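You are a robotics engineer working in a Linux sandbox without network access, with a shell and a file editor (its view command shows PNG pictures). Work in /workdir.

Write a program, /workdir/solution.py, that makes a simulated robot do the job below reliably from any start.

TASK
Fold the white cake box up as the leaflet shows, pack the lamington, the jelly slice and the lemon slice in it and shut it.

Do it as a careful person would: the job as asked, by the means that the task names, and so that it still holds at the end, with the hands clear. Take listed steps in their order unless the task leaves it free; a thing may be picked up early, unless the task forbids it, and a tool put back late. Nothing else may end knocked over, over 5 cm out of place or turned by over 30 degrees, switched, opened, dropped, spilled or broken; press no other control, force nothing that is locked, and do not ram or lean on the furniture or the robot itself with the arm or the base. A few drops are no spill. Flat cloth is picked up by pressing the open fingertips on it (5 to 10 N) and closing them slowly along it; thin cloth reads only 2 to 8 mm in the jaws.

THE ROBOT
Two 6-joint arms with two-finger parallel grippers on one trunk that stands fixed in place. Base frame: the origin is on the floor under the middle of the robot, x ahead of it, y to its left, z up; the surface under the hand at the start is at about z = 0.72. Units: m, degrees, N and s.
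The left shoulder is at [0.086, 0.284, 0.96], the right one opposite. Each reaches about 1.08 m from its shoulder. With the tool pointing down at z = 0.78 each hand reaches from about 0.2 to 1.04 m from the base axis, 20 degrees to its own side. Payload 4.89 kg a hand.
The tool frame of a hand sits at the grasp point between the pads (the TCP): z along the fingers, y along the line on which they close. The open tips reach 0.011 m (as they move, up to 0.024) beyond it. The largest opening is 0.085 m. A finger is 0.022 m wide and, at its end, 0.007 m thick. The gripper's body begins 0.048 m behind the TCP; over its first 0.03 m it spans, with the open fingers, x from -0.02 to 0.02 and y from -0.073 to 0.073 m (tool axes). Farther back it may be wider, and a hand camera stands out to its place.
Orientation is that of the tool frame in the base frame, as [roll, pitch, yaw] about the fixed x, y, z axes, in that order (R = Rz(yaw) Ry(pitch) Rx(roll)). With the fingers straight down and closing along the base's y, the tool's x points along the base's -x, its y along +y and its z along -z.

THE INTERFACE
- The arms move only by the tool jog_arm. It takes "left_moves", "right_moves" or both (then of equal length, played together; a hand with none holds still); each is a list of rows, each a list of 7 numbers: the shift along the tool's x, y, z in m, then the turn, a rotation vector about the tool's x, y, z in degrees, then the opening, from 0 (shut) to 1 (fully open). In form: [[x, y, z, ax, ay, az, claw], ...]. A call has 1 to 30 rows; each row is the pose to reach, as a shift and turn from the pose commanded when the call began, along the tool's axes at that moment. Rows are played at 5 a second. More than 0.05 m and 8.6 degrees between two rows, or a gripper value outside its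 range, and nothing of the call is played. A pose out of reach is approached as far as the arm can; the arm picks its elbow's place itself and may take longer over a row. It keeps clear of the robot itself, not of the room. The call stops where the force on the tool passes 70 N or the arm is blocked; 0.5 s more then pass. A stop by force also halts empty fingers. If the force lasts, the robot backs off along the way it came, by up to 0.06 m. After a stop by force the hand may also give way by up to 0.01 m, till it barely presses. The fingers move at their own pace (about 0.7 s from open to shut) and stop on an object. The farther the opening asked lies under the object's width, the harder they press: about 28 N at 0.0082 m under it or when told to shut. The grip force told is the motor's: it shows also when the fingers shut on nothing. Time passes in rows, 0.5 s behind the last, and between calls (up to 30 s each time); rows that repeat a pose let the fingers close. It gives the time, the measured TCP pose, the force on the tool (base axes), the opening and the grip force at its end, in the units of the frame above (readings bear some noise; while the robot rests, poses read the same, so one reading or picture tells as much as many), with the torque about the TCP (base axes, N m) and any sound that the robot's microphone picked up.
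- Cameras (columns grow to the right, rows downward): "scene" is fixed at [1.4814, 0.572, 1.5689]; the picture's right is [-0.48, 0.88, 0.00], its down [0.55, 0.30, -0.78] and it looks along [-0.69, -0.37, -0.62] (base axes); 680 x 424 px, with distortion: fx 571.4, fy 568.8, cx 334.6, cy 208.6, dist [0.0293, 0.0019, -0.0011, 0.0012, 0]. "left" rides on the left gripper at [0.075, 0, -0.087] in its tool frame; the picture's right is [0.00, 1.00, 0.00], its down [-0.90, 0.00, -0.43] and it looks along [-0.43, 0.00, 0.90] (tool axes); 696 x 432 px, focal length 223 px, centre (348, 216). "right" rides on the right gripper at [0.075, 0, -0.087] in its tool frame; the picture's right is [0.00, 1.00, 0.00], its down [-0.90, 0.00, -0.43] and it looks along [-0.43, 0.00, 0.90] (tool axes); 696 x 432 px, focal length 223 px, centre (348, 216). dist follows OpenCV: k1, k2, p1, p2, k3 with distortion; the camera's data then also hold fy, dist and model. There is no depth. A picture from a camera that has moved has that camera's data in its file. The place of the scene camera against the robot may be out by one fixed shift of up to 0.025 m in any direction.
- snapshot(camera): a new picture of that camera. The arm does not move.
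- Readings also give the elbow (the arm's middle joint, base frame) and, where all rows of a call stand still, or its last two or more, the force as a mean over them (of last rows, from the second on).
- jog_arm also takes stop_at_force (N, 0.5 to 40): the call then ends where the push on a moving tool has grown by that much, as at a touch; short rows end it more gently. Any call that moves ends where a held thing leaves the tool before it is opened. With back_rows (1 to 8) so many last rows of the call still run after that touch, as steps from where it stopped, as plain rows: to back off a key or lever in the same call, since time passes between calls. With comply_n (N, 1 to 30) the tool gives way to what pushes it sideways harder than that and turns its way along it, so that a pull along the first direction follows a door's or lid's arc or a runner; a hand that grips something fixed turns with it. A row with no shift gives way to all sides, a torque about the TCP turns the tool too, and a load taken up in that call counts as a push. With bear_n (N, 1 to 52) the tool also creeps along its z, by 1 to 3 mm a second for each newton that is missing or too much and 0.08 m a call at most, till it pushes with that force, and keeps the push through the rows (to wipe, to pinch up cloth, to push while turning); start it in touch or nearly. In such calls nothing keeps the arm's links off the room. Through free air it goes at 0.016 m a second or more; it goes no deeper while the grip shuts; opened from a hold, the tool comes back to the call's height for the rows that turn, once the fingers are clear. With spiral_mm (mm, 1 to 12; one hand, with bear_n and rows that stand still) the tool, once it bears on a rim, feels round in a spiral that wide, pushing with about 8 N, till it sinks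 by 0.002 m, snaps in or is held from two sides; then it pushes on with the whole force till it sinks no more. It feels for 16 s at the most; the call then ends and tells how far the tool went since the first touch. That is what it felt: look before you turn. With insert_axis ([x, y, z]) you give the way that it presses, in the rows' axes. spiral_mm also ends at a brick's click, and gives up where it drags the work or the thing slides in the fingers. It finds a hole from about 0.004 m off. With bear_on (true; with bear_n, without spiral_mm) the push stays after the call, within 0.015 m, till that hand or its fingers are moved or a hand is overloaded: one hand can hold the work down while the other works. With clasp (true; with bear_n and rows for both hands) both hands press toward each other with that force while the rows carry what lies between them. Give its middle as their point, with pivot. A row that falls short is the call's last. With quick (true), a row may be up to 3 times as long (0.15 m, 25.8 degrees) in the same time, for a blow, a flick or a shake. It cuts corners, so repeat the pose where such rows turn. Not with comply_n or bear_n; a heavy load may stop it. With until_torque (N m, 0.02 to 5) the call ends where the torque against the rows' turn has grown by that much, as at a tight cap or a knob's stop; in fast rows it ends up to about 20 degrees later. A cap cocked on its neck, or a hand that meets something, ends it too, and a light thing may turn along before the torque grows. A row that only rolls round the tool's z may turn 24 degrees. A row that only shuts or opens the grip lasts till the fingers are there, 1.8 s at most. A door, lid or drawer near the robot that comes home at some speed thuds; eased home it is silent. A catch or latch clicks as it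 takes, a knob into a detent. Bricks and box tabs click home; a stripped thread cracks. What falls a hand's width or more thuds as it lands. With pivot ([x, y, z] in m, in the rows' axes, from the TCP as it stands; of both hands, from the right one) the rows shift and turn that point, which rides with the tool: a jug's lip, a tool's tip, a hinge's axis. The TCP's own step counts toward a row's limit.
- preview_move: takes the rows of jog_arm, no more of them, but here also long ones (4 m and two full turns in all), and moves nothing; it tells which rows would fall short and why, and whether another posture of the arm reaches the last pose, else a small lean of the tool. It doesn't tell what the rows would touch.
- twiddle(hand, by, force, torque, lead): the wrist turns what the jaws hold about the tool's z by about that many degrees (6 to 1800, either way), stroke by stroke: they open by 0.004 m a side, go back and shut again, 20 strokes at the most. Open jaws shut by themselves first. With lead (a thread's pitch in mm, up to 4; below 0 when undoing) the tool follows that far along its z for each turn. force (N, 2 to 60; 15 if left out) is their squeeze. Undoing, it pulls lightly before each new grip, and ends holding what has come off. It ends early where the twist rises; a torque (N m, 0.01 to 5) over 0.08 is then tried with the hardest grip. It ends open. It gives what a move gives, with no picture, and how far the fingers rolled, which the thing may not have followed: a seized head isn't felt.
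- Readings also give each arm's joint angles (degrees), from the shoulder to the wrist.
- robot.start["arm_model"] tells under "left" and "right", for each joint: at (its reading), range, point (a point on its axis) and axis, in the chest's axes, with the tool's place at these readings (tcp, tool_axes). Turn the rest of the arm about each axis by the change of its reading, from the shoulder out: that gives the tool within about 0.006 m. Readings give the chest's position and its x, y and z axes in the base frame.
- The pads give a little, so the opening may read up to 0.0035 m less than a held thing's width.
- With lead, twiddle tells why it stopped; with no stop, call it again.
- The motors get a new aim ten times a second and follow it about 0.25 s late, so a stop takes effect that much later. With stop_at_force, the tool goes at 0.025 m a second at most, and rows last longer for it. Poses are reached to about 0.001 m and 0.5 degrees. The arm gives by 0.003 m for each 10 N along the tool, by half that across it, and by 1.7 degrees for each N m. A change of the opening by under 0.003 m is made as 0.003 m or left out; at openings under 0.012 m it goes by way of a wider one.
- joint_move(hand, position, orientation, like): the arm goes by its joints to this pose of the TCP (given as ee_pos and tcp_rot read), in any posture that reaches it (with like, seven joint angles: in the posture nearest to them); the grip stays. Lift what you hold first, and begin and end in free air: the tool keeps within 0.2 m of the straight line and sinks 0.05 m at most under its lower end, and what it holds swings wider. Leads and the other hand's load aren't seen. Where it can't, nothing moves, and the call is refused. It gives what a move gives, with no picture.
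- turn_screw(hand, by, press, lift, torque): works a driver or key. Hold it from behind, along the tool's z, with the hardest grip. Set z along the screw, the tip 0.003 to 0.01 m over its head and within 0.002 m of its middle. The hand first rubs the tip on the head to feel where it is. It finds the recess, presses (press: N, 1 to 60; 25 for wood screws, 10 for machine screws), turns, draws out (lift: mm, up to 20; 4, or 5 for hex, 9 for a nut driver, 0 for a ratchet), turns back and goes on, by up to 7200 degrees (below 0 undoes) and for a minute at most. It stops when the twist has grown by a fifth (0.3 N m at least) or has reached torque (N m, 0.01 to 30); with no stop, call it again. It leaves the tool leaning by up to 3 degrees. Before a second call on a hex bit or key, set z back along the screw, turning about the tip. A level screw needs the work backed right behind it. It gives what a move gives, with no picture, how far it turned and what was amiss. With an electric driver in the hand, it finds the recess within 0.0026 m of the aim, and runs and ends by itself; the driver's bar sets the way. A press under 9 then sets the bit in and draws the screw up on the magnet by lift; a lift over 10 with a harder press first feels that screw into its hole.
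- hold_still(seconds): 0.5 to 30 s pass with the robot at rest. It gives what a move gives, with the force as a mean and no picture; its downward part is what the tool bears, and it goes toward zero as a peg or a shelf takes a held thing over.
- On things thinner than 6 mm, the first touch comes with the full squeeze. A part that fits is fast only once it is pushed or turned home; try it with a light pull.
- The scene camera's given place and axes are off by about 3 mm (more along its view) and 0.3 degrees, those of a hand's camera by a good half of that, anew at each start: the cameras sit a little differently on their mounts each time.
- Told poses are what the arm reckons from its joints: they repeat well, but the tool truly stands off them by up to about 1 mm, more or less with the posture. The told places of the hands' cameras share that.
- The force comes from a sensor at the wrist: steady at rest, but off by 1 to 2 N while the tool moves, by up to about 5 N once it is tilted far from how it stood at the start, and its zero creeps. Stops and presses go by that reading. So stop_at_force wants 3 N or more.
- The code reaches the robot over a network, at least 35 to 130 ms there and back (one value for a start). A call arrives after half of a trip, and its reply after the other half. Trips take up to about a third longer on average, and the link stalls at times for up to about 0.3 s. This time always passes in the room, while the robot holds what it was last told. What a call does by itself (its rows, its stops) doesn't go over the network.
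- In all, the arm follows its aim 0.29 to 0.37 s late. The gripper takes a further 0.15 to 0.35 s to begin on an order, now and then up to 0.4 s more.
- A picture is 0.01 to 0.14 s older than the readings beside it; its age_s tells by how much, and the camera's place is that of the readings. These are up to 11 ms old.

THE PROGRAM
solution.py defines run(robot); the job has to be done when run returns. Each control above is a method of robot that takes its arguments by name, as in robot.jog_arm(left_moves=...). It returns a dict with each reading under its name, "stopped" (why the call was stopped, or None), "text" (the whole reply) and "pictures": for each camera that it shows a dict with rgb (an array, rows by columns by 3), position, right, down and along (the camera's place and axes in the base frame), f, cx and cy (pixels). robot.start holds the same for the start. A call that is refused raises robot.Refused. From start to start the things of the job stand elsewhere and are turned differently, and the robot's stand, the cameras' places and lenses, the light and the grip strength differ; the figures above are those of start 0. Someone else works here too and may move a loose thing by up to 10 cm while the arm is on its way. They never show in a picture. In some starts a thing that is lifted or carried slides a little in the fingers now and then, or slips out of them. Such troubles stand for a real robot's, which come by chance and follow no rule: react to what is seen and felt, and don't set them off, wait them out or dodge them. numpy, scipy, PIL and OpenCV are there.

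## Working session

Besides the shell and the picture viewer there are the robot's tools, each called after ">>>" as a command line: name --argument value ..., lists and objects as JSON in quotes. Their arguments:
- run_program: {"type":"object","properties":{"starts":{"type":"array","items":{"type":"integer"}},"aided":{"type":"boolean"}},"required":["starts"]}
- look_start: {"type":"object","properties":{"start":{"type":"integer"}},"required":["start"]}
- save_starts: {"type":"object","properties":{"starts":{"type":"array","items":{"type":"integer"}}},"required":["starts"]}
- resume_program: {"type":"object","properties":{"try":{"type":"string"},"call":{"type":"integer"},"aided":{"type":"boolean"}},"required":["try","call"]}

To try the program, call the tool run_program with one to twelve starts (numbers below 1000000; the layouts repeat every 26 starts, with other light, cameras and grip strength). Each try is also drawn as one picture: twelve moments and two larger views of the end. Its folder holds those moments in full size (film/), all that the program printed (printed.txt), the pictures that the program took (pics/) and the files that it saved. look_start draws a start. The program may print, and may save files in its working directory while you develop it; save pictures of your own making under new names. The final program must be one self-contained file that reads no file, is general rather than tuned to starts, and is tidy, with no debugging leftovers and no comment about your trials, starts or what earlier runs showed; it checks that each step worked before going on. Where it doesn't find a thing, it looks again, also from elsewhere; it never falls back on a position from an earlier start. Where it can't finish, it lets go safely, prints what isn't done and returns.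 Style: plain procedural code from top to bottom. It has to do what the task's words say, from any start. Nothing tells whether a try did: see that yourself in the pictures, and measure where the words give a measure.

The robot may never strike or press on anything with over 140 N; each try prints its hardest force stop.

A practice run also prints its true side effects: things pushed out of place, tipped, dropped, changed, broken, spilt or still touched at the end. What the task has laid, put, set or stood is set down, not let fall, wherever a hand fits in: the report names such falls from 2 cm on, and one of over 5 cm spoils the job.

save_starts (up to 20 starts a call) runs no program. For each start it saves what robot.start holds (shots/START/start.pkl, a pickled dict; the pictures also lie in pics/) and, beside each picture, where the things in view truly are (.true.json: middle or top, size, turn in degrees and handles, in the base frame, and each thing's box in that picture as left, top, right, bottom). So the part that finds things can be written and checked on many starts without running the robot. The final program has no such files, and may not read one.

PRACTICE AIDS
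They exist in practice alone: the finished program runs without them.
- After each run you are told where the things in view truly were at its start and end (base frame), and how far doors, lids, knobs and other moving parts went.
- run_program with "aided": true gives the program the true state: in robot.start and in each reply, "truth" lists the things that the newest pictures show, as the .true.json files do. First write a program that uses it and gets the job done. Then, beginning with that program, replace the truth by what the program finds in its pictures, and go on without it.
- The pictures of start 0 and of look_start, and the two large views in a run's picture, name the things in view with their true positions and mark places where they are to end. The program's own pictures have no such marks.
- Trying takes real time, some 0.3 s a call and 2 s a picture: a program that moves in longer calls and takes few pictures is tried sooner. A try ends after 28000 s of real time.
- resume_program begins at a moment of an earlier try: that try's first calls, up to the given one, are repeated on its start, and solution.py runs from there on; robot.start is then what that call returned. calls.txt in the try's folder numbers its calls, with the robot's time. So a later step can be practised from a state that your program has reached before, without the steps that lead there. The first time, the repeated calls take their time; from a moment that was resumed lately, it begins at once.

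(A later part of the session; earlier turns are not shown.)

```bash
cd /workdir && cat parts/d_eyes.py parts/d_things.py
```

```text
# ---------------------------------------------------------------- pictures

BLOOM = 0.45         # pixels by which a white face seems to outgrow its edge


def make_view(camera, picture):
    """A picture with its camera, a measure of how much each pixel looks like card, and a mask of the robot."""
    rgb = picture["rgb"].astype(np.float32)
    red, green, blue = cv2.split(cv2.GaussianBlur(rgb, (0, 0), 0.7))
    view = SimpleNamespace(
        camera=camera, rgb=rgb, position=1000 * np.array(picture["position"]),
        axes=np.array([picture["right"], picture["down"], picture["along"]]),
        focal=np.array([picture["f"], picture.get("fy", picture["f"])]), centre=np.array([picture["cx"], picture["cy"]]),
        dist=picture.get("dist", [0.0] * 5), light=green + blue, pale=np.log((green + blue + 20) * (green + 10) / (red + 10)))
    view.free = ~robot_mask(view)
    grey = (red < 1.25 * green) & (blue > 0.68 * green) & (blue < 1.35 * green)
    view.white = np.where(grey & (green > 0.42 * np.percentile(green[view.free], 98)), 1, -1).astype(np.float32) * view.free
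    return view


def robot_mask(view):
    height, width = view.light.shape
    pixels = np.stack(np.meshgrid(np.arange(2, width, 4), np.arange(2, height, 4)), -1)
    rays = np.concatenate([(pixels - view.centre) / view.focal, np.ones((*pixels.shape[:2], 1))], -1) @ view.axes
    rays /= np.linalg.norm(rays, axis=-1, keepdims=True)
    covered = np.zeros(rays.shape[:2], bool)
    for hand in HANDS:
        arm = arm_spheres(hand, S.pose[hand])
        first = HAND_SPHERES if hand == view.camera else 0
        centres, radii = arm.centres[0, first:] - view.position, arm.radii[first:] + (25 if view.camera == "scene" else 5)
        along = rays @ centres.T
        covered |= ((along > 0) & ((centres ** 2).sum(1) - along ** 2 < radii ** 2)).any(-1)
    covered = cv2.resize(covered.astype(np.uint8), (width, height), interpolation=cv2.INTER_NEAREST)
    if view.camera != "scene":
        grip = S.pose[view.camera][6]
        notch, top = (0, -0.08) if view.camera == S.carrier else (max(0.3 * grip - 0.03, 0), 0.05)
        fingers = both_halves([(top + 2.2 * notch, 0), (top, notch), (top, 0.13 + 0.4 * grip), (0.83, 1.6), (1.2, 1.6)])
        cv2.fillPoly(covered, [(np.fliplr(fingers) * view.focal + view.centre).astype(np.int32)], 1)
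    return covered > 0


def eye(view):
    """The camera's place and axes, corrected for the way it sits on its mount and for the offset of its arm."""
    mount = S.mounts[view.camera]
    return view.position + S.offsets[view.camera] + mount[:3] @ view.axes, turn_about(mount[3:], 1).T @ view.axes


def project(view, points):
    """The pixels of points of the base frame; what lies behind the camera lands far outside the picture."""
    position, axes = eye(view)
    x, y, depth = np.moveaxis((points - position) @ axes.T, -1, 0)
    x, y = x / np.maximum(depth, 1.0), y / np.maximum(depth, 1.0)
    if any(view.dist):
        k1, k2, p1, p2, k3 = view.dist
        square = np.minimum(x * x + y * y, 2.0)
        radial = 1 + square * (k1 + square * (k2 + square * k3))
        x, y = x * radial + 2 * p1 * x * y + p2 * (square + 2 * x * x), y * radial + 2 * p2 * x * y + p1 * (square + 2 * y * y)
    return np.stack([np.where(depth > 1.0, x, 50.0), y], -1) * view.focal + view.centre - 0.5


def sample(image, pixels):
    """The image's values at these pixels (rows of them), and zero outside it."""
    if not pixels.size:
        return np.zeros(pixels.shape[:-1] + image.shape[2:])
    return cv2.remap(np.asarray(image, np.float32), pixels.astype(np.float32), None, cv2.INTER_LINEAR)


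def placed(points, places):
    """Points of a thing, for each of many places (x, y, yaw) of it on the table."""
    cos, sin = cosd(places[:, 2:]), sind(places[:, 2:])
    x, y, z = points.T
    return np.stack([places[:, :1] + cos * x - sin * y, places[:, 1:2] + sin * x + cos * y, S.table + z + 0 * cos], -1)


def place_grid(middle, reach, step):
    return np.stack(np.meshgrid(*[np.arange(-r, r + s / 2, s) + m for m, r, s in zip(middle, reach, step)]), -1).reshape(-1, 3)


def best_place(probes, places):
    """The place at which most probes agree; a probe is a view, an image of it, points of a thing and their weights."""
    score = np.zeros(len(places))
    for view, image, points, weights in probes:
        for k in range(0, len(places), 8000):
            score[k:k + 8000] += sample(image, project(view, placed(points, places[k:k + 8000]))) @ weights
    return places[score.argmax()], score.max()


def fit_edges(views, shape, values, spread, searches=(12, 6, 4, 4)):
    """Adjust values (with this prior spread) till the white edges of a shape lie on those in the pictures.

    shape(values) gives a function that lists the edges for a view: points, outward steps and, if asked, which show.
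    Gives the values and, for each view, which of its edge points show and which were found.
    """
    start, values, spread = np.array(values, float), np.array(values, float), np.array(spread, float)
    for search in searches:
        edges, found = shape(values), []
        for view in views:
            points, outward, shows = edges(view, True)
            pixels = project(view, points)
            normals = edge_normals(view, points, outward, pixels)
            offsets, seen = find_edges(view, pixels, normals, search, shows)
            slack = 1.2 + 1.2 * view.focal[0] / np.linalg.norm(points - view.position, axis=1)
            found.append(SimpleNamespace(pixels=pixels, normals=normals, offsets=offsets, slack=slack,
                                         shows=seen, hit=np.isfinite(offsets)))
        slopes = []
        for k, step in enumerate(0.02 * np.minimum(spread, 10)):
            edges = shape(values + step * (np.arange(len(values)) == k))
            slopes.append(np.concatenate([((project(view, edges(view, False)[0][f.hit]) - f.pixels[f.hit]) * f.normals[f.hit]).sum(1)
                                          for view, f in zip(views, found)]) / step)
        slopes, offsets = np.transpose(slopes), np.concatenate([f.offsets[f.hit] for f in found])
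        change = np.zeros(len(values))
        for scale in np.geomspace(search, max(search / 8, 1.0), 8):
            weights = 1 / (1 + ((offsets - slopes @ change) / scale) ** 2) ** 2
            normal = slopes.T @ (slopes * weights[:, None]) + np.diag(spread ** -2)
            change = np.linalg.solve(normal, slopes.T @ (weights * offsets) + (start - values) / spread ** 2)
        values += change
    shape(values)
    for f in found:
        f.hit = np.abs(np.nan_to_num(f.offsets, nan=np.inf)) < f.slack
    return values, found


def edge_normals(view, points, outward, pixels):
    """In the picture, the unit vectors that point out across edges; outward holds each edge's direction and its outside."""
    along = project(view, points + outward[:, 0]) - pixels
    normals = along[:, ::-1] * [1, -1] / np.maximum(np.linalg.norm(along, axis=1, keepdims=True), 1e-9)
    return normals * np.sign(((project(view, points + outward[:, 1]) - pixels) * normals).sum(1, keepdims=True))


def find_edges(view, pixels, normals, search, shows):
    """How far along each normal the picture steps from card to something else (or NaN), and which could be looked at."""
    ticks = np.arange(-search - 3, search + 3.1, 0.5)
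    line = pixels[:, None] + normals[:, None] * ticks[:, None]
    seen = shows & (sample(view.free, line[:, np.abs(ticks) <= 4]).min(1, initial=1) > 0.99)
    sideways = normals[:, None, ::-1] * [1.2, -1.2]
    pale, light = (sum(sample(image, line + k * sideways) for k in (-1, 0, 1)) / 3 for image in (view.pale, view.light))
    drop = (pale[:, :-4] - pale[:, 4:]) * (sample(view.free, line[:, 4:]) > 0.99)
    peak = (drop[:, 4:-4] * (1 - 0.5 * np.abs(ticks[6:-6]) / search)).argmax(1) + 6
    rows = np.arange(len(pixels))[:, None]
    around = peak[:, None] + np.arange(-4, 5)
    fall = np.maximum(light[rows, around - 1] - light[rows, around + 1], 0) ** 2 + 1e-6
    offsets = (fall * ticks[around]).sum(1) / fall.sum(1) - BLOOM
    return np.where(seen & (drop[rows[:, 0], peak - 2] > 0.15), offsets, np.nan), seen


# ---------------------------------------------------------------- seeing the box

def outline_points(outline, pitch):
    """Points along an outline, each with the direction of its edge and the outward one."""
    outline = np.array(outline, float)
    turn = np.sign(cv2.contourArea(outline.astype(np.float32), oriented=True))
    rows = []
    for a, b in zip(outline, np.roll(outline, -1, 0)):
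        length = np.linalg.norm(b - a)
        count, (x, y) = int(length / pitch), (b - a) / length
        rows += [[(*(a + (b - a) * (k + 1) / (count + 1)), 0), (x, y, 0), (turn * y, -turn * x, 0)] for k in range(count)]
    return np.array(rows)


def blank_chart():
    """The flat blank at a pixel per mm, each panel with its number, and the edge points of each panel."""
    chart = np.full((700, 700), -1, np.int32)
    for number, (_, _, _, outline) in enumerate(PANELS.values()):
        cv2.fillPoly(chart, [np.round(16 * (np.array(outline) + 350)).astype(np.int32)], number, shift=4)
    edges = {}
    for name, (_, _, _, outline) in PANELS.items():
        rows = outline_points(outline, 7.0)
        beyond = np.round(rows[:, 0] + 1.4 * rows[:, 2] + 350).astype(int)
        edges[name] = rows, chart[beyond[:, 1], beyond[:, 0]] >= 0
    return chart, edges


CHART, PANEL_EDGES = blank_chart()
EDGE_CREASE = np.concatenate([crease for _, crease in PANEL_EDGES.values()])
EDGE_OF_LID = np.concatenate([np.full(len(rows), name == "lid") for name, (rows, _) in PANEL_EDGES.items()])


def first_card(frames, position, points):
    """How far the first card lies along the lines from a place through points, as a share of their length."""
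    nearest = np.full(len(points), np.inf)
    for number, (turn, shift) in enumerate(frames):
        origin, rays = (position - shift) @ turn, (points - position) @ turn
        for depth in (0, CARD):
            share = (depth - origin[2]) / np.where(np.abs(rays[:, 2]) < 1e-6, 1e-6, rays[:, 2])
            spot = np.clip(np.round(origin[:2] + share[:, None] * rays[:, :2] + 350), 0, 699).astype(int)
            nearest = np.where((share > 0) & (CHART[spot[:, 1], spot[:, 0]] == number), np.minimum(nearest, share), nearest)
    return nearest


def box_edges(place, folds):
    """The function that lists the edges of the box's white faces for a view."""
    frames = [panel_frame(name, folds) for name in PANELS]
    frames = [(turn_about(UP, place[2]) @ turn, to_base(shift, place)) for turn, shift in frames]
    rows = np.concatenate([PANEL_EDGES[name][0] @ turn.T for name, (turn, _) in zip(PANELS, frames)])
    counts = [len(PANEL_EDGES[name][0]) for name in PANELS]
    normal = np.repeat([turn[:, 2] for turn, _ in frames], counts, 0)
    middle = rows[:, 0] + np.repeat([shift for _, shift in frames], counts, 0) + normal * CARD / 2

    def edges(view, test):
        position = eye(view)[0]
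        distance = np.linalg.norm(position - middle, axis=1, keepdims=True)
        sight = (position - middle) / distance
        facing = (sight * normal).sum(1, keepdims=True)
        across = np.cross(rows[:, 1], sight)
        across *= np.sign((across * rows[:, 2]).sum(1, keepdims=True)) / np.linalg.norm(across, axis=1, keepdims=True)
        points = middle + CARD / 2 * np.where(EDGE_CREASE[:, None], across, normal * np.sign(facing))
        if not test:
            return points, None, None
        pixel = distance / view.focal[0]
        own_depth = 5 / np.maximum(np.abs(facing[:, 0]), 0.3) / distance[:, 0]
        open_view = first_card(frames, position, points - 1.5 * across) > 1 - own_depth
        behind = first_card(frames, position, points + (1 + 1.5 * pixel) * across)
        rim = ~EDGE_CREASE & (CARD * (sight * rows[:, 2]).sum(1) > 0.9 * pixel[:, 0]) & (behind > 1 - 1 / distance[:, 0])
        if folds.get("lid", 0) > 70:        # the dark gap round a shut lid shows better than the rims beside it
            rim = EDGE_OF_LID & ((sight * rows[:, 2]).sum(1) < 0.3)
        return points, np.stack([rows[:, 1], across], 1), open_view & (np.abs(facing[:, 0]) > 0.12) & (np.isinf(behind) | rim)
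    return edges


def box_probes(views, gap):
    """Probes for the box as it is thought to stand: card just inside its outline, none just outside."""
    edges, probes = box_edges(S.box, S.folds), []
    for view in views:
        points, outward, shows = edges(view, True)
        points, across = points[shows][::3], outward[shows][::3, 1]
        pairs = to_box(np.vstack([points - gap * across, points + gap * across]))
        probes.append((view, view.white, pairs, np.repeat([1, -1], len(points))))
    return probes


def blank_probes(views, gap):
    """Probes for the flat blank, this far inside and outside its outline."""
    rows = np.concatenate([rows for rows, _ in PANEL_EDGES.values()])[~EDGE_CREASE][::4]
    points = np.vstack([rows[:, 0] - gap * rows[:, 2], rows[:, 0] + gap * rows[:, 2]]) + CARD * UP
    on_card = CHART[(points[:, 1] + 350).astype(int), (points[:, 0] + 350).astype(int).clip(0)] >= 0
    return [(view, view.white, points, np.where(on_card, 1 / on_card.mean(), -1 / (1 - on_card.mean()))) for view in views]


def search_blank(views):
    """The place of the flat blank, anywhere before the robot; end for end it looks much alike, so both ways are tried."""
    place, _ = best_place(blank_probes(views, 18), place_grid((675, 0, 0), (400, 475, 176), (25, 25, 8)))
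    turned = (*to_base((NOSE_X - FLAP + HALF_X + WALL + TOP + INNER, 0, 0), place)[:2], place[2] + 180)
    places = np.vstack([place_grid(middle, (40, 40, 8), (5, 5, 1)) for middle in (place, turned)])
    return best_place(blank_probes(views, 8), places)[0]


def swinging(panel):
    """Which edge points move when this panel is folded."""
    before, after = (np.concatenate([on_panel(name, rows[:, 0, :2], {**S.folds, panel: fold})
                                     for name, (rows, _) in PANEL_EDGES.items()]) for fold in (0, 10))
    return np.linalg.norm(after - before, axis=1) > 3


def share_found(found, meant=True):
    """Of the edge points that should show, or some of them: the share that was found, and their number."""
    shows = sum(np.sum(f.shows & meant) for f in found)
    return sum(np.sum(f.hit & meant) for f in found) / max(shows, 1), shows


def calibrate(views):
    """Fit the flat blank's place, the mounts of the cameras and how far each arm stands off its readings, to many views."""
    def shape(values):
        S.box, S.mounts = values[:3], dict(zip(CAMERAS, values[3:21].reshape(3, 6)))
        S.offsets = dict(zip(CAMERAS, np.pad(values[21:].reshape(2, 2), (0, 1))))
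        return box_edges(S.box, S.folds)

    before = S.offsets
    spread = [30, 30, 10] + [1.5, 1.5, 2, 0.15, 0.15, 0.15] * 2 + [15, 15, 15, 0.3, 0.3, 0.3] + [1.0] * 4
    _, found = fit_edges(views, shape, [*S.box] + [0] * 22, spread, (16, 10, 6, 4, 4))
    for hand in HANDS:
        S.pose[hand][:3] += S.offsets[hand] - before[hand]
    return found


def fit_box(views, searches):
    """Fit the box's place and the folds of the panels that stand free."""
    names = [name for name, fold in S.folds.items() if abs(fold) > 2 and not (name in TRAY and is_done("front wall"))]

    def shape(values):
        S.box = values[:3]
        S.folds.update(zip(names, values[3:]))
        return box_edges(S.box, S.folds)

    return fit_edges(views, shape, [*S.box, *(S.folds[name] for name in names)], [3, 3, 1] + [3] * len(names), searches)[1]


def support(views, change):
    """How well the pictures agree with the box after this change of its folds."""
    edges, total = box_edges(S.box, {**S.folds, **change}), 0.0
    for view in views:
        points, outward, shows = edges(view, True)
        pixels = project(view, points)
        offsets, seen = find_edges(view, pixels, edge_normals(view, points, outward, pixels), 4, shows)
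        total += np.nansum(np.maximum(1 - (offsets / 3.5) ** 2, 0)) - 0.4 * seen.sum()
    return total


# ---------------------------------------------------------------- seeing the other things

# Length, width and height of the blocks on the table.
BLOCKS = {"lamington": (70, 38, 26), "jelly slice": (70, 38, 25), "lemon slice": (70, 38, 23), "board": (100, 240, 10)}
CAKES = list(BLOCKS)[:3]
BOARD_TOP = BLOCKS["board"][2]
# The leaflet leans back; in its frame x is the way that it faces.
LEAFLET = np.array([[96, 210, 2], [96, -210, 2], [-38, -210, 265], [-38, 210, 265]], float)


def tints(view, blur=0.7):
    """For each pixel: red over green and green over blue, both as logarithms and less the camera's colour cast."""
    red, green, blue = cv2.split(np.log(cv2.GaussianBlur(view.rgb, (0, 0), blur) + 5))
    return red - green - S.casts[view.camera][0], green - blue - S.casts[view.camera][1]


def learn_casts(views):
    """Learn the colour cast of each camera from the blank, which is white."""
    seen = {camera: [np.zeros((1, 2))] for camera in CAMERAS}
    for view, white, points, weights in blank_probes(views, 15):
        pixels = project(view, to_base(points[weights > 0]))[None]
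        seen[view.camera].append(np.stack([sample(tint, pixels) for tint in tints(view)], -1)[sample(white, pixels) > 0.99])
    S.casts = {camera: S.casts[camera] + np.median(np.vstack(seen[camera]), 0) for camera in CAMERAS}


def likeness(name, view, burnt):
    """For each pixel, from 0 to 1, how much it looks like this block, or like the lemon slice burnt out to white."""
    red, yellow = tints(view)
    if burnt:
        like = (cv2.GaussianBlur(view.rgb[..., 2], (0, 0), 0.7) - 150) / 100
    elif name == "lamington":
        grain = cv2.cornerMinEigenVal(np.log(view.light + 20), 5)
        speckle = cv2.medianBlur(np.sqrt(np.maximum(grain, 0)), 5)
        like = np.clip([(speckle - 0.015) / 0.035, (0.58 - np.add(*tints(view, 2.0))) / 0.2], 0, 1).prod(0)
        like = cv2.GaussianBlur(cv2.erode(like, np.ones((3, 3))), (0, 0), 1.0)
    else:
        like = {"jelly slice": (red - 2 * yellow + 0.05) / 0.9, "lemon slice": (yellow - red - 0.15) / 0.3,
                "board": (yellow - red + 0.2) / 0.25}[name]
    return np.where(view.free, np.clip(like, 0, 1), 0.2)


def block_probes(name, images, base, gap, near=None):
    """Probes just inside and outside a block's outline; near a known place they allow for the sides that show."""
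    length, width, height = BLOCKS[name]
    rows = outline_points(both_halves([(length / 2, width / 2), (-length / 2, width / 2)]), 2 + gap)
    edge, out = rows[:, 0] + (base + height) * UP, rows[:, 2]
    probes = []
    for view, image in images:
        rim = edge.copy()
        if near is not None:
            rim[((to_box(eye(view)[0], near) - edge) * out).sum(1) > 0, 2] = base
        inner = rim if name == "lamington" else edge       # only the lamington's sides are like its top
        pairs = np.vstack([inner - gap * out, rim + gap * out])
        probes.append((view, image, pairs, np.repeat([1, -1], len(edge)) / len(edge)))
    return probes


def search_block(name, views, base, middle, reach, burnt=False):
    """The place of a block that stands at this height within reach of a point, and how plainly the best view shows it."""
    images = [(view, likeness(name, view, burnt)) for view in views]
    places = place_grid((*middle[:2], 0), (reach, reach, 82.5), (10, 10, 15))
    inside = on_table(places[:, :2])
    place, _ = best_place(block_probes(name, images, base, 9), places[inside >= min(inside.max(), 25)])
    for gap, span, step in ((5, (28, 28, 15), (4, 4, 3)), (2.5, (8, 8, 4), (2, 2, 2)), (1.2, (3, 3, 3), (0.5, 0.5, 1))):
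        place, _ = best_place(block_probes(name, images, base, gap, place), place_grid(place, span, step))
    ample, gap = (0.8, 8) if name == "lamington" else (0.35, 6)     # glare washes the colours out, but not the coconut
    plain = 0.0
    for view, image, points, _ in block_probes(name, images, base, gap, place):
        pixels = project(view, placed(points, place[None])).reshape(2, -1, 2)
        contrast = np.subtract(*sample(image, pixels)) * sample(view.free, pixels).min(0)
        plain = max(plain, np.clip(contrast / ample, -1, 1).mean())
    if name == "lemon slice" and base == BOARD_TOP and plain < 0.9 and not burnt:
        white = search_block(name, views, base, middle, min(reach, 100), True)
        if white[1] > 0.9:
            return white
    return place, plain if on_table(place[:2]) > 15 else 0.0


def leaflet_edges(place):
    """The function that lists the edges of the leaflet for a view."""
    corners = to_base(LEAFLET, place)
    share = np.linspace(0.04, 0.96, 24)[:, None]
    points = np.vstack([a + (b - a) * share for a, b in zip(corners, np.roll(corners, -1, 0))])
    along = np.repeat(np.roll(corners, -1, 0) - corners, len(share), 0)
    along /= np.linalg.norm(along, axis=1, keepdims=True)
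    outward = np.stack([along, -np.roll(along, -len(share), 0)], 1)
    return lambda view, test: (points, outward, np.ones(len(points), bool))


def search_leaflet(views):
    """The place of the leaflet: the one white sheet of its size besides the blank."""
    points, outward, _ = leaflet_edges((0, 0, 0))(None, True)
    points, outward = to_box(points[::3], (0, 0, 0)), outward[::3, 1]
    points = np.vstack([points - 60 * outward, points - 20 * outward, points + 25 * outward])
    probes = []
    for view in views:
        image = view.white.copy()
        for _, _, _, outline in PANELS.values():
            cv2.fillPoly(image, [project(view, to_base(np.pad(outline, ((0, 0), (0, 1))))).astype(np.int32)], 0)
        probes.append((view, image, points, np.repeat([0.5, 0.5, -1], len(outward))))
    places = place_grid((800, 0, 0), (450, 600, 175), (25, 25, 10))
    place, _ = best_place(probes, places[on_table(places[:, :2]) > 0])
    place, _ = best_place(probes, place_grid(place, (30, 30, 10), (6, 6, 2)))
    place, found = fit_edges(views, leaflet_edges, place, (20, 20, 8))
    return place, sum(f.hit.sum() for f in found)


def find_table(views):
    """The near right and far left corners of the table's top, which has the colour that lies round the blank."""
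    cells = place_grid((800, 0, 0), (700, 900, 0), (10, 10, 1)).reshape(-1, 141, 3) + [0, 0, S.table]
    hues = []
    for view in views:
        pixels = project(view, cells)
        red, yellow = (sample(tint, pixels) for tint in tints(view, 1.5))
        hues.append(np.where((sample(view.free, pixels) > 0.99) & (red + yellow > 0.28), np.arctan2(yellow, red), np.nan))
    hues = np.array(hues)
    by_blank = np.linalg.norm(cells - to_base((0, 0, 0)), axis=2) < 250
    votes = np.nansum(np.sign(0.22 - np.abs(hues - np.nanmedian(hues[:, by_blank]))), 0).clip(-2, 2) - 0.1
    total = np.pad(votes.cumsum(0).cumsum(1), (1, 0))
    best = (-np.inf, None)
    for low, high in itertools.combinations(range(len(total)), 2):
        strip = total[high] - total[low]
        gain = strip - np.minimum.accumulate(strip)
        if gain.max() > best[0]:
            best = (gain.max(), [cells[low, strip[:gain.argmax() + 1].argmin(), :2], cells[high - 1, gain.argmax() - 1, :2]])
    return np.array(best[1])


def on_table(points):
    """How far each point lies inside the table's edges."""
    return np.minimum(points[..., :2] - S.corners[0], S.corners[1] - points[..., :2]).min(-1)


def block_top(name):
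    """Points all over the top of a block."""
    length, width, height = BLOCKS[name]
    return np.mgrid[-length / 2:length / 2:11j, -width / 2:width / 2:complex(width // 9 + 1), :1].reshape(3, -1).T + height * UP


def note_obstacles():
    """Search trees of the leaflet with its stand, and of the board with the cakes that lie about."""
    share = np.linspace(0, 1, 22)[:, None]
    sheet = np.vstack([np.linspace(a, b, 30) for a, b in zip(LEAFLET[0] * share + LEAFLET[3] * (1 - share),
                                                             LEAFLET[1] * share + LEAFLET[2] * (1 - share))])
    S.obstacles = {"leaflet": cKDTree(to_base(np.vstack([sheet, sheet[::3] * [1.4, 1, 0] - [38, 0, 0]]), S.leaflet))}
    for name, (place, base) in S.blocks.items():
        if name not in S.packed:
            S.obstacles[name] = cKDTree(to_base(block_top(name) + base * UP, place))
```

```bash
cd /workdir && cat parts/d_view.py parts/f_room.py parts/f_zmain.py
```

```text
# ---------------------------------------------------------------- looking

# Poses (x, y, yaw, lean_x) of the left hand high over the table, which the right one mirrors; a second round if need be.
SURVEYS = ([(450, 260, 180, 0), (620, 260, 90, 0), (620, 260, 270, 0), (760, 230, 180, -15)],
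           [(450, 200, 90, 0), (560, 380, 225, 0), (700, 170, 135, -10), (760, 330, 90, -15)])
# A hand's camera in the frame of its tool.
CAMERA_AT = np.array([75.0, 0, -87])
CAMERA_AXES = np.array([[0, 1, 0], [-0.9, 0, -0.43], [-0.43, 0, 0.9]])


def leaflet_mask(view):
    """The pixels that the leaflet covers; it is as white as the box."""
    mask = np.zeros(view.free.shape, np.uint8)
    pixels = project(view, S.obstacles["leaflet"].data) if S.obstacles else np.zeros((0, 2))
    pixels = pixels[np.abs(pixels).max(1, initial=0) < 3000].astype(np.int32)
    return (cv2.fillConvexPoly(mask, cv2.convexHull(pixels), 1) if len(pixels) else mask) > 0


def look(cameras):
    """New views from these cameras."""
    views = [make_view(camera, S.robot.snapshot(camera=camera)["pictures"][camera]) for camera in cameras]
    for view in views:
        view.free &= ~leaflet_mask(view)
        view.white *= view.free
    return views


def viewpoint(hand, target, yaw):
    """A pose with this yaw from which the hand sees the target from close by, with the other hand parked; or None."""
    toward = heading(bearing(S.arm[hand].base - target))
    aside = arm_spheres(other(hand), parked(other(hand)))
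    for lean, back in itertools.product((0, 12, 24, 36, 48), (0, 60)):
        pose = np.array([0, 0, 0, yaw, *(lean * toward[:2]), 0.0])
        pose[:3] = target + back * toward - tool_axes(pose) @ [35, 0, 160]
        arm = arm_spheres(hand, raised(pose, S.over))
        if min(room_clearance(arm)[0], mutual_clearance(arm, aside)[0]) > 20:
            return raised(pose, S.over)
    return None


def go_round(target, hands, turns):
    """Bring these hands in turn to places round the target, and name the hand each time that it is there."""
    for hand in hands:
        for turn in turns:
            pose = viewpoint(hand, target, 180 + turn)
            if pose is not None:
                travel({hand: pose, other(hand): parked(other(hand))})
                yield hand


def nearer_first(point):
    return HANDS if point[1] > 0 else HANDS[::-1]


def survey():
    """Find the blank, the table's edges, the leaflet, the board and the cakes; give the views that showed them."""
    glide([{hand: raised([*S.pose[hand][:6], 0], 340) for hand in HANDS}])
    for poses in SURVEYS * 2:
        views = []
        for x, y, yaw, lean in poses:
            glide([{hand: [x, side * y, S.table + 340, side * yaw, lean, 0, 0] for hand, side in zip(HANDS, (1, -1))}])
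            views += look(HANDS)
        glide([{hand: parked(hand) for hand in HANDS}])
        views += look(["scene"])
        S.box = search_blank(views)
        share, count = share_found(calibrate(views))
        if share < 0.7 or count < 200:
            continue
        learn_casts(views)
        S.corners = find_table(views)
        S.leaflet, edges = search_leaflet(views)
        board, plain = search_block("board", views, 0, (750, 0), 450)
        cakes = {name: search_block(name, views, BOARD_TOP, board, 220) for name in CAKES}
        note("survey", share, count, edges, plain, [round(score, 2) for _, score in cakes.values()], S.box, S.leaflet, S.corners.T.tolist())
        if edges > 100 and plain > 0.6:
            S.blocks = {"board": (board, 0), **{name: (place, BOARD_TOP) for name, (place, _) in cakes.items()}}
            note_obstacles()
            if all(score > 0.7 or find_cake(name) for name, (_, score) in cakes.items()):
                return views
    raise Failed("the blank, the leaflet and the cakes were not all found")


def calibrate_close(views):
    """Learn how the hand cameras sit from these views of the blank and close ones, leaving out those from before it was moved."""
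    for hand in go_round(to_base((-40, 0, 0)), HANDS, (-90, 0, 90)):
        before, view = S.box, look([hand])
        if not place_box(view):
            continue
        views = (views if apart(before, S.box) < 8 else []) + view
    if {view.camera for view in views} < set(HANDS) or len(views) < 4:
        return False
    travel({hand: parked(hand) for hand in HANDS})
    return share_found(calibrate(views + look(["scene"])))[0] > 0.75


def place_panel(views, panel):
    """Find how a panel has come to stand; tell whether the views show that plainly, the more so if it is a surprise."""
    step = STEPS[panel]
    scores = np.array([support(views, outcome) + 2.5 * (step.need <= outcome[panel] < step.after[panel] + 13)
                       for outcome in step.outcomes])
    best = step.outcomes[scores.argmax()]
    lead = scores.max() - max(score for score, rival in zip(scores, step.outcomes) if abs(rival[panel] - best[panel]) > 13)
    S.folds.update(best)
    share, count = share_found(fit_box(views, (6, 4, 4)), swinging(panel))
    note(f"    own {share:.2f}/{count} lead {lead:.1f} = {S.folds[panel]:.0f}")
    return lead > 5.5 and share > 0.65 and count >= 6


def place_box(views, panel=None):
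    """Update the box's place and folds from these views, if they show it plainly, and this panel of it."""
    box, folds = S.box, dict(S.folds)
    for reach in (0, 130):
        if reach:
            place, _ = best_place(box_probes(views, 10), place_grid(box, (reach, reach, 32), (8, 8, 4)))
            S.box, _ = best_place(box_probes(views, 4), place_grid(place, (10, 10, 4), (2, 2, 1)))
        found, plain = fit_box(views, (10, 6, 4)), True
        if panel:
            plain, found = place_panel(views, panel), fit_box(views, (4,))
        share, count = share_found(found)
        report(views, panel, reach, share, count)
        if share > 0.68 and count >= 40 and plain:
            set_folds({})
            return True
        S.box, S.folds = box, dict(folds)
        if share > 0.9:
            break
    return False


def see_box(cameras):
    """Update the box's place from these cameras, together or singly; tell whether it is known well enough to go on.

    Where they miss the box a second time at a place at which other views have shown it since, the fault lies with them.
    """
    views, missed = look(cameras), S.missed.pop(tuple(cameras), None)
    if place_box(views) or len(views) > 1 and any(place_box([view]) for view in views):
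        return True
    if missed is not None and apart(missed, S.box) < 5:
        return True
    S.missed[tuple(cameras)] = S.box
    return False


def viewpoints(panel):
    """Hands and poses from which the box would show best, and whether this panel has sprung back; unlike each other."""
    own = swinging(panel)
    shapes = [box_edges(S.box, {**S.folds, panel: S.folds.get(panel, 0) + more}) for more in (5, 0, -10)]
    middle, found = on_panel(panel, PANELS[panel][3], S.folds).mean(0) * [1, 1, 0], []
    for hand, yaw, x, y in itertools.product(HANDS, (0, 90, 180, 270), (-110, 0, 110), (-110, 0, 110)):
        pose = viewpoint(hand, to_base(middle + [x, y, 0]), S.box[2] + yaw)
        if pose is None:
            continue
        axes = tool_axes(pose)
        view = SimpleNamespace(camera=hand, position=pose[:3] + axes @ CAMERA_AT, axes=CAMERA_AXES @ axes.T, dist=[0],
                               focal=np.full(2, 223.0), centre=np.array([330, 200]), free=np.ones((200, 660), bool))
        free, seen = ~leaflet_mask(view), []
        for edges in shapes:
            points, _, shows = edges(view, True)
            pixels = project(view, points)
            seen.append((pixels, shows & (sample(free, pixels[None])[0] > 0.99)))
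        (_, beyond), (pixels, shows), (sprung, would_show) = seen
        telling = (beyond & shows & own).sum() + (cKDTree(pixels[shows]).query(sprung[would_show & own])[0] > 5).sum()
        way = np.linalg.norm((unwound(hand, pose)[0] - S.pose[hand])[:4] * [1, 1, 1, 4])
        found.append(SimpleNamespace(hand=hand, pose=pose, position=view.position, telling=telling,
                                     ease=min(shows.sum() / 250, 0.5) - way / 5000))
    while found:
        ample = 1 + 0.8 * max(entry.telling for entry in found)
        best = max(found, key=lambda entry: min(entry.telling / ample, 1) + entry.ease)
        found = [entry for entry in found if np.linalg.norm(entry.position - best.position) > 80]
        yield best.hand, best.pose


def find_box(panel=None):
    """See the box, and this panel of it, from one place after another."""
    views = []
    for hand, pose in itertools.islice(viewpoints(panel or "floor"), 6):
        travel({hand: pose, other(hand): parked(other(hand))})
        views = views[-1:] + look([hand])
        if place_box(views, panel) or place_box(views[-1:] + look(["scene"]), panel):
            return
    raise Failed(f"the box's {panel or 'place'} could not be made out")


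def base_at(place):
    """The height of what a cake at this place stands on."""
    if np.abs(to_box([*place[:2], 0])[:2]).max() < HALF_Y - 10:
        return CARD
    on_board = np.all(np.abs(to_box([*place[:2], 0], S.blocks["board"][0])[:2]) < np.divide(BLOCKS["board"][:2], 2))
    return BOARD_TOP if on_board else 0


def place_block(name, views, reach, plain=0.7):
    """Update the place of a cake or the board from these views, if they show it plainly."""
    old, base = S.blocks[name]
    place, score = search_block(name, views, base, old, reach)
    if name in CAKES and base_at(place) != base:
        base = base_at(place)
        place, score = search_block(name, views, base, place, 20)
    report_cake(views, name, place, base, score)
    if score > plain:
        S.blocks[name] = np.array([*place[:2], old[2] + (place[2] - old[2] + 90) % 180 - 90]), base
        note_obstacles()
    return score > plain


def see_cake(name, cameras, reach=130, plain=0.7):
    return place_block(name, look(cameras), reach, plain)


def find_cake(name):
    """Look for a cake all over the table: from near its last place, then from over the board and the box."""
    for place in (S.blocks[name][0], S.blocks["board"][0], S.box):
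        for turn in (0, 90, -90):
            for hand in go_round(to_base((0, 0, 0), place), nearer_first(place), (turn,)):
                views = look([hand, "scene"])
                if place_block(name, views, 20, 0.8) or place_block(name, views, 1000, 0.8):
                    return True
    return False


def find_cakes():
    """See anew where the board and the cakes that are still to be packed lie."""
    board = S.blocks["board"][0]
    views = [view for hand in go_round(to_base((0, 0, 0), board), nearer_first(board)[:1], (90, -90)) for view in look([hand])]
    travel({hand: parked(hand) for hand in HANDS})
    views += look(["scene"])
    place_block("board", views, 150, 0.6)
    for name in CAKES:
        if not (name in S.packed or place_block(name, views, 200) or find_cake(name)):
            raise Failed(f"the {name} was not found")


# ---------------------------------------------------------------- making room

def grabs():
    """Poses that take the box along: a pinch on a standing side or, while there is none, a press on its floor."""
    poses = []
    for lean, side, skew in itertools.product((0, 20, -20, 35, -35, 45, -45), SIDE.values(), (90, -90)):
        name = f"{side} side"
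        _, crease, outward, _ = PANELS[name]
        if S.folds.get(name, 0) > 65:
            point = on_panel(name, crease + (WALL - 15) * heading(outward)[:2], S.folds)
            poses.append(pose_at(point, outward + skew, lean * heading(outward + 90) + (90 - S.folds[name]) * heading(outward)))
    if poses:
        return np.array(poses), True
    costs, poses = presses([(0, -40, 0)])
    return poses[costs.argsort(), 0], False


def way_room(places):
    """At each place of the box, its room from the things about, the robot and the table's edge."""
    points = placed(np.vstack([on_panel(name, PANEL_GRIDS[name][::9], S.folds) for name in PANELS]), places)
    floor = placed(on_panel("floor", PANELS["floor"][3], {}), places)
    room = [tree.query(points, distance_upper_bound=80)[0].min(1) - 20 for tree in S.obstacles.values()]
    return np.min(room + [on_table(points).min(1) + 120, on_table(floor).min(1) + 10, points[..., 0].min(1) - 200], 0)


def plan_move(goal):
    """The hand and the pose with which the box can be slid straight to this place, or None."""
    places = np.linspace(S.box, goal, int(apart(S.box, goal) / 25) + 2)
    room = way_room(places)
    poses, pinch = grabs()
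    if room.min() < min(room[0] - 1, 0) or not pinch and goal[2] != S.box[2]:
        return None
    best = (3, None)
    for hand in HANDS:
        aside = arm_spheres(other(hand), parked(other(hand)))
        for pose in poses:
            path = [shifted(pose, S.box, place) for place in places]
            arm = arm_spheres(hand, [raised(path[0], 120), *path, raised(path[-1], 120)])
            room = min(path_clearance(arm).min(), mutual_clearance(arm, aside).min(), 20,
                       clearance(arm, standing_card(), FINGER_SPHERES)[:2].min() + 10)
            if room > best[0]:
                best = (room, (hand, pose, pinch))
            if room == 20:
                break
    return best[1]


def steps_with_room(name, place):
    """How many steps in a row, from this one on, the hands would have room for with the box at this place."""
    box, folds, count = S.box, dict(S.folds), 0
    S.box = place
    for later in list(STEPS)[list(STEPS).index(name):]:
        choice = STEPS[later].plan(later, 8)
        if choice is None or choice.score < 8:
            break
        set_folds(STEPS[later].after)
        count += 1
    S.box, S.folds = box, {}
    set_folds(folds)
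    return count


def better_place(name):
    """The place to slide the box to so that most steps have room, with the way to do it; None if there is none."""
    places = place_grid((640, 0, S.box[2]), (240, 360, 120), (30, 40, 15))
    places = places[way_room(places) > 0]
    cost = np.linalg.norm(places[:, :2] - (540, 0), axis=1) + 0.25 * apart(S.box, places)
    best, left, effort = (0, None), len(STEPS) - list(STEPS).index(name), 0
    for place in places[cost.argsort()]:
        if best[0] == left or effort > (150 if best[0] else 700):
            break
        if way_room(np.linspace(S.box, place, 8)).min() < min(way_room(S.box[None])[0] - 1, 0):
            continue
        count = steps_with_room(name, place)
        effort += count + 1
        move = plan_move(place) if count > best[0] else None
        if move:
            best = (count, (place, *move))
    note("better place", name, S.box, best[0], "of", left, effort, best[1] and best[1][:2])
    return best[1]


def slide_box(goal, hand, pose, pinch):
    """Slide the box over the table to the goal, unless it turns out to have been moved already."""
    planned = S.box
    travel({hand: with_gap(raised(pose, 115), 26 * pinch), other(hand): parked(other(hand))})
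    if not see_box([hand]):
        find_box()
        return
    if apart(planned, S.box) > 10:
        return
    pose = shifted(pose, planned, S.box)
    stroke(hand, [with_gap(raised(pose, 115), 26 * pinch)])
    touched = stroke(hand, [with_gap(pose, 26) if pinch else pose + [0, 0, 5, 0, 0, 0, 0]], stop_at_force=6)
    pose[2] -= 0 if pinch else 4
    if not touched:
        stroke(hand, [pose] * 4, step=2.0)
    if touched or pinch and not 1.5 < gap_of(hand) < 6:
        raise Failed("the box could not be taken along")
    start, S.box = S.box, goal
    stroke(hand, [shifted(pose, start, place) for place in np.linspace(start, goal, 12)], step=12.0)
    stroke(hand, [with_gap(S.pose[hand], 26 * pinch)] * 3)
    glide([{hand: raised(S.pose[hand], S.over)}])
    if not (pinch and see_box([hand])):
        find_box()


def make_room(name):
    """Plan a step, after sliding the box to where the hands have room for it if they have none here."""
    for _ in range(4):
        choice = STEPS[name].plan(name, 5)
        move = None if choice and choice.score >= 5 else better_place(name)
        if move is None:
            break
        slide_box(*move)
    choice = STEPS[name].plan(name)
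    if choice is None:
        raise Failed("the hands have no room")
    return choice


# ---------------------------------------------------------------- the leaflet's steps

def two_handed(job, work, after, need, outcomes=None):
    """A step: its planner and its worker, how the creases should and may stand after it, and the fold that is good enough."""
    outcomes = outcomes or [{next(iter(after)): fold} for fold in range(-8, 125, 4)]
    return SimpleNamespace(plan=lambda name, enough=np.inf: choose_hands(job(name), enough), work=work, after=after,
                           outcomes=outcomes, need=need)


STEPS = {
    **{f"{side} side": two_handed(flat_job, fold_flat_panel, {f"{side} side": 84, f"{side} front ear": -9, f"{side} back ear": -9}, 78)
       for side in SIDE.values()},
    **{name: two_handed(ear_job, fold_ear, {name: 88}, 78 if "front" in name else 85) for name in EARS},
    "front wall": two_handed(roll_job, roll_front_wall, TRAY, 85, [TRAY, *UNROLLED]),
    **{name: two_handed(flat_job, fold_flat_panel, {name: 92}, 87) for name in ("left wing", "right wing")},
    "flap": two_handed(flat_job, fold_flat_panel, {"flap": 66}, 55),
    "back wall": two_handed(raising_job, raise_back_wall, {"back wall": 36}, 22),
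    "cakes": SimpleNamespace(plan=packing_plan, work=pack_cake, after={}),
    "lid": two_handed(shutting_job, shut_lid, SHUT, 89, [SHUT, *AJAR]),
}


def is_done(name):
    return len(S.packed) == len(CAKES) if name == "cakes" else S.folds.get(name, 0) >= STEPS[name].need


def clear_hands():
    """Open the fingers a little, lift both hands off whatever they touch and park them."""
    let_go()
    S.carrier = None
    for hand in HANDS:
        S.pose[hand] = measured_pose(hand)
        gap = gap_of(hand)
        if S.pose[hand][2] < S.table + S.over and 1.5 < gap < 45:
            stroke(hand, [with_gap(S.pose[hand], max(gap + 10, 26))] * 4)
    above = {hand: overhead(hand, S.pose[hand], S.over) for hand in HANDS}
    room = mutual_clearance(*arms_along(S.pose, [above]))
    if room.min() >= min(room[0], 0):
        glide([above], speed=15.0)
    travel({hand: parked(hand) for hand in HANDS})


def recover(trouble, panel):
    """After a mishap, clear the hands and see how the box stands; tell whether that could be done."""
    for _ in range(3):
        print(trouble)
        try:
            clear_hands()
            find_box(panel)
            return True
        except Failed as more:
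            trouble = more
    return False


def begin(robot):
    S.robot, S.last, S.table = robot, robot.start, 720.0
    S.mounts = {camera: np.zeros(6) for camera in CAMERAS}
    S.casts = {camera: np.zeros(2) for camera in CAMERAS}
    S.offsets = {camera: np.zeros(3) for camera in CAMERAS}
    S.obstacles, S.folds, S.packed, S.missed = {}, {}, {}, {}
    S.corners = np.array([[0, -1000], [1500, 1000]])
    S.holding = S.carrier = None
    read_arm_model(robot.start)
    S.pose = {hand: np.array([0, 0, 0, 0, 0, 0, 1.0]) for hand in HANDS}
    S.pose = {hand: measured_pose(hand) for hand in HANDS}
    set_folds({})


def do_steps():
    """Do the steps in their order, each again till it is seen to have worked."""
    for name, step in STEPS.items():
        for _ in range(9 if name == "cakes" else 4):
            if is_done(name):
                break
            checkpoint(name)
            try:
                step.work(name)
            except Failed as trouble:
                if not recover(f"{name}: {trouble}", name if name in PANELS else None):
                    raise
        if not is_done(name):
            raise Failed(f"{name} did not come right")


def run(robot):
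    begin(robot)
    try:
        if not (calibrate_close(survey()) or calibrate_close([])):
            raise Failed("the blank could not be made out from close by")
        do_steps()
        print("The box is folded, packed and shut.")
    except Failed as trouble:
        print(f"Stopped: {trouble}. Not done: {', '.join(name for name in STEPS if not is_done(name))}.")
    try:
        clear_hands()
    except Failed as trouble:
        print(f"The hands are not clear: {trouble}.")
```

```bash
cd /workdir && cat ed.py && cat parts/dev.py && cat tmp/layers.py && cat tmp/ds4.py && cat res.sh
```

```text
def sub(p,*pairs):
    p='/workdir/parts/'+p; s=open(p).read()
    for a,b in zip(pairs[::2],pairs[1::2]):
        assert a in s,(p,a)
        s=s.replace(a,b)
    open(p,'w').write(s)
def between(p,a,b,new):
    p='/workdir/parts/'+p; s=open(p).read(); i=s.index(a); j=s.index(b,i) if b else len(s); open(p,'w').write(s[:i]+new+s[j:])


# ---------------------------------------------------------------- dev only
import pickle, time
np.set_printoptions(precision=1, suppress=True, linewidth=200)
_print=print
def wrap(a): return (a+180.)%360.-180.
def log(*a):
    if getattr(S,'tofile',0):
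        with open('log.txt','a') as f: _print(*a,file=f)
    else: _print(*a)
def print(*a):
    _print(*a)
    if getattr(S,'tofile',0): log('!!',*a)
def note(*a):
    log(f"{S.last['time_s']:.0f}", *[round(x,1) if isinstance(x,float) else x for x in a])
def short(n):
    n=n.replace('white cake box','').strip().replace('lid wing','wing').replace('lid flap','flap') or 'box'
    return n.replace('left','@').replace('right','left').replace('@','right')
def trace(r=None):
    r=r or S.last
    for t in r.get('truth',[]): S.T[short(t['name'])]=dict(t,time=r.get('time_s'))
    S.fresh={short(t['name']) for t in r.get('truth',[])}
    extra=[l[:160] for l in r['text'].split('\n') if not l.startswith(('left_','right_','chest','time_s','left joints','right joints','truth','stops so far')) and 'as much as was asked' not in l]
    if extra and 'left_ee_pos' in r: log('   >>',extra)
def truth_folds():
    ab=lambda k:''.join(w[0] for w in k.split()).upper() if ' ' in k else k
    b=truth_box(); d=to_box([b[0],b[1],0])
    return f"box({d[0]:.1f},{d[1]:.1f},{b[2]-S.box[2]:.1f}){'' if 'box' in S.fresh else '?'} "+' '.join(f"{ab(k)}={v['now']:.0f}{'' if k in S.fresh else '?'}" for k,v in sorted(S.T.items()) if 'now' in v and abs(v['now'])>1.5 and ab(k) not in getattr(S,'mute',()))
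def snap(c,name=None):
    r=S.robot.snapshot(camera=c); trace(r)
    if name: pickle.dump(r,open(name+'.pkl','wb'))
    return r['pictures'][c]
def truth_box():
    b=S.T['box']; c=1000*np.array(b['centre'][:2]); yaw=b['yaw']-90
    P,Q=[[0,0]],[c]
    for n in PANELS:
        if n in S.fresh and n in S.T and PANELS[n][0]=='floor':
            P.append(PANELS[n][1]); Q.append(1000*np.array(S.T[n]['pivot'][:2]))
    P,Q=np.array(P,float),np.array(Q)
    f=lambda v:np.r_[(P@turn_about(UP,v[2])[:2,:2].T+v[:2]-Q).ravel(),(v[2]-yaw)*1.0]
    return optimize.least_squares(f,[*c,yaw]).x
def truth_leaflet():
    t=S.T.get('cake box leaflet')
    S.obstacles={}
    if not t: return
    n=heading(t['yaw']-90); u=np.cross(UP,n); c=1000*np.array([*t['centre'][:2],0.72])
    S.obstacles['leaflet']=cKDTree([c+u*a+n*(96-134*s)+UP*265*s for a in np.linspace(-210,210,29) for s in np.linspace(0,1,21)])
    if 'lamington' in S.T and 'lemon slice' in S.T:
        a,b=(1000*np.array(S.T[k]['centre']) for k in ('lamington','lemon slice')); c=(a+b)/2; c[2]=720; u=heading(bearing(a-b)); v=np.cross(UP,u)
        S.obstacles['board']=cKDTree([c+u*i+v*j+UP*10 for i in np.linspace(-120,120,25) for j in np.linspace(-50,50,11)]+[c+u*i+v*j+UP*36 for i in np.linspace(-95,95,20) for j in np.linspace(-35,35,8)])
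def keep(tag,cams):
    """dev: save pictures with everything needed offline"""
    S.kept=getattr(S,'kept',0)+1
    rec=dict(tag=tag,last={k:v for k,v in S.last.items() if k not in('pictures','truth')},pose={h:S.pose[h].copy() for h in HANDS},folds=dict(S.folds),box=np.array(getattr(S,'box',[0,0,0])),pics={},truth={})
    for c in cams:
        r=S.robot.snapshot(camera=c); trace(r); p=dict(r['pictures'][c]); p['rgb']=cv2.imencode('.png',p['rgb'])[1]; rec['pics'][c]=p; rec['truth'][c]=r.get('truth',[])
    pickle.dump(rec,open(f'keep{S.kept:03d}.pkl','wb'))
import sys,pickle; sys.path.insert(0,'/workdir')
import lab,numpy as np,cv2
m=lab.load(); S=m.S
def restore(run,k):
    r=lab.rec(run,k); st=r['state']; st.setdefault('offsets',{c:np.zeros(3) for c in m.CAMERAS}); st.setdefault('casts',{c:np.zeros(2) for c in m.CAMERAS})
    vars(S).update(st); (c,p),=r['pics'].items(); return m.make_view(c,p),r
if __name__=='__main__':
  for run,k,h,name,t in pickle.load(open('tmp/held.pkl','rb')):
    v,r=restore(run,k); p=S.pose[h]; lean=p[4:6]@m.heading(p[3])[:2]
    if lean<28 or t['tilt']>0 or name=='lamington': continue
    c=1000*np.array(t['centre']); H=m.BLOCKS[name][2]; z=np.arange(-4,H+6,0.25)
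    P=c+35*m.heading(p[3])+(z[:,None]-H/2)*m.UP+np.linspace(-12,12,9)[:,None,None]*m.heading(p[3]+90)
    col=m.sample(np.log(v.rgb+15),m.project(v,P)).mean(0); g=np.linalg.norm(col[4:]-col[:-4],axis=1)
    pk=[z[i+2] for i in range(3,len(g)-3) if g[i]==g[i-3:i+4].max() and g[i]>0.1]
    print(run,k,name,round(lean),pk)
import sys,glob,os,pickle; sys.path.insert(0,'/workdir'); sys.path.insert(0,'/workdir/tmp')
import lab,svreg,numpy as np
from multiprocessing import Pool
np.set_printoptions(precision=2,suppress=True)
def one(run):
    m=lab.load(); S=m.S; svreg.views(m,f'tmp/sv_{run}.pkl'); casts=S.casts; R=[]; rng=np.random.default_rng(0)
    ks=sorted(int(f[-7:-4]) for f in glob.glob(f'runs/{run}/keep*.pkl'))
    for k in ks[-45:]:
        r=pickle.load(open(f'runs/{run}/keep{k:03d}.pkl','rb')); cam=list(r['pics'])[0]
        if cam=='scene' or r['state'].get('carrier') or r['state']['folds'].get('lid',0)>20 or r['state']['folds'].get('back wall',0)<15: continue
        V=lab.restore(m,run,k); S.casts=casts; v=V[0]
        for n in m.CAKES:
            if n not in S.fresh: continue
            t=S.T[n]; c=1000*np.array(t['centre']); base=round(1000*t['foot_top_z'][0]-720); base=10 if base>7 else 3 if base>1 else 0
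            px=m.project(v,m.to_base(m.block_top(n)+base*m.UP,[*c[:2],t['yaw']]))
            if np.linalg.norm(v.position-c)>300 or m.sample(v.free,px[None]).mean()<0.99: continue
            if base==3 and np.hypot(*(v.position-c)[:2])>130: continue
            p,s=m.search_block(n,V,base,c[:2]+rng.uniform(-10,10,2),130 if base==10 else 20)
            far=c[:2]+170*m.heading(m.bearing(v.position[:2]-c[:2])+rng.uniform(-90,90))[:2]
            fp,fs=m.search_block(n,V,base,far,50)
            if np.hypot(*(fp[:2]-c[:2]))<30: fs=0
            R.append((n,base,run,k,float(s),np.hypot(*(p[:2]-c[:2])),abs((t['yaw']-p[2]+90)%180-90),float(fs)))
    return R
if __name__=='__main__':
    runs=[f[7:-4] for f in sorted(glob.glob('tmp/sv_*.pkl')) if glob.glob(f'runs/{f[7:-4]}/keep*')]
    R=sum(Pool(2).map(one,runs),[])
    for n in ('lamington','jelly slice','lemon slice'):
        for base in (10,3):
            A=[r for r in R if r[:2]==(n,base)]; X=np.array([r[4:] for r in A])
            print(n,base,len(A),'score',np.percentile(X[:,0],[0,5,50]),'err',np.percentile(X[:,1],[50,95,100]),'yaw',np.percentile(X[:,2],[50,100]),'false',np.sort(X[:,3])[-3:])
            print('    ',[(r[2],r[3],round(r[4],2),round(float(r[5]),1)) for r in A if r[4]<0.72 or r[5]>6][:8])
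# usage: sh res.sh RUN CALL [extra python]  -> solution.py resumes there; no args -> plain
cd /workdir
if [ -z "$1" ]; then : > exp.py; else
python3 - "$@" <<'PY'
import sys,base64,zlib
b=base64.b64encode(zlib.compress(open(f'runs/{sys.argv[1]}/ck{int(sys.argv[2]):03d}.pkl','rb').read())).decode()
open('exp.py','w').write(f"_run=run\ndef run(robot):\n    resume(robot,'{b}')\n    {sys.argv[3] if len(sys.argv)>3 else 'pass'}\n    _run(robot)\n")
PY
fi
sh mk.sh
```

```bash
cd /workdir && sh res.sh && time python3 tmp/onb.py | tail -30
```

```text
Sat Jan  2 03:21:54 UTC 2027
046_start48 74 lamin [-24.61, 0.82, 0.5, 0.6, 45.65]
046_start48 81 lamin [0.33, 0.95, 1.5, 0.7, 80.51]
046_start55 72 lamin [-0.86, -4.42, -0.5, 0.57, 29.13]
046_start55 76 lamin [10.32, -4.55, 0.5, 0.63, 28.77]
046_start55 80 lamin [10.81, -4.65, 0.5, 0.6, 28.6]
046_start55 84 lamin [10.81, -4.65, 0.5, 0.64, 28.58]
046_start55 88 jelly [6.02, 0.08, -0.5, 1.0, 23.6]
046_start55 95 jelly [6.06, -0.48, 0.5, 1.0, 23.63]
046_start55 112 lemon [13.15, 84.9, 73.5, 0.0, 14.47]
046_start55 120 lemon [13.15, 84.9, 73.5, 0.0, 14.49]
046_start55 136 lemon [13.15, 84.9, 73.5, 0.0, 14.53]
046_start55 141 lemon [13.15, 84.9, 73.5, 0.0, 14.44]
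046_start55 164 lemon [13.15, 84.9, 73.5, 0.0, 14.38]
046_start55 170 lemon [13.15, 84.9, 73.5, 0.0, 14.31]
046_start55 178 lemon [13.15, 84.9, 73.5, 0.0, 14.38]
046_start55 213 lemon [13.15, 84.9, 73.5, 0.0, 14.43]
046_start55 218 lemon [13.15, 84.9, 73.5, 0.0, 14.37]
046_start55 222 lemon [13.15, 84.9, 73.5, 0.0, 14.42]
046_start55 228 lemon [13.15, 84.9, 73.5, 0.0, 14.4]
046_start55 232 lemon [13.15, 84.9, 73.5, 0.0, 14.43]
046_start55 240 lemon [13.15, 84.9, 73.5, 0.0, 14.41]
046_start72 89 lamin [3.43, 2.95, -2.5, 0.7, 47.37]
046_start72 92 lamin [-1.77, 0.33, -0.5, 0.55, 57.77]
056_start133 67 jelly [9.01, -0.13, 0.5, 0.99, 23.37]
    lamin steep 34 rms [1.9 1.2 1.1] max [3.6 2.1 3.5] plain [0.55, 0.78, 1.0]
    lamin flat  10 rms [9.9 3.1 1. ] max [24.6  4.6  2.5] plain [0.57, 0.6, 0.67]
    jelly steep 37 rms [1.4 1.2 0.6] max [4.  2.8 1.5] plain [0.71, 0.89, 1.0]
    jelly flat  10 rms [4.4 0.8 0.5] max [9.  2.1 0.5] plain [0.99, 0.99, 1.0]
    lemon steep 30 rms [1.3 1.3 0.6] max [4.2 3.5 1.5] plain [1.0, 1.0, 1.0]
    lemon flat  16 rms [11.9 76.5 66.3] max [13.2 84.9 73.5] plain [0.0, 0.0, 0.0]
real	0m7.369s
user	0m6.244s
sys	0m1.474s
```

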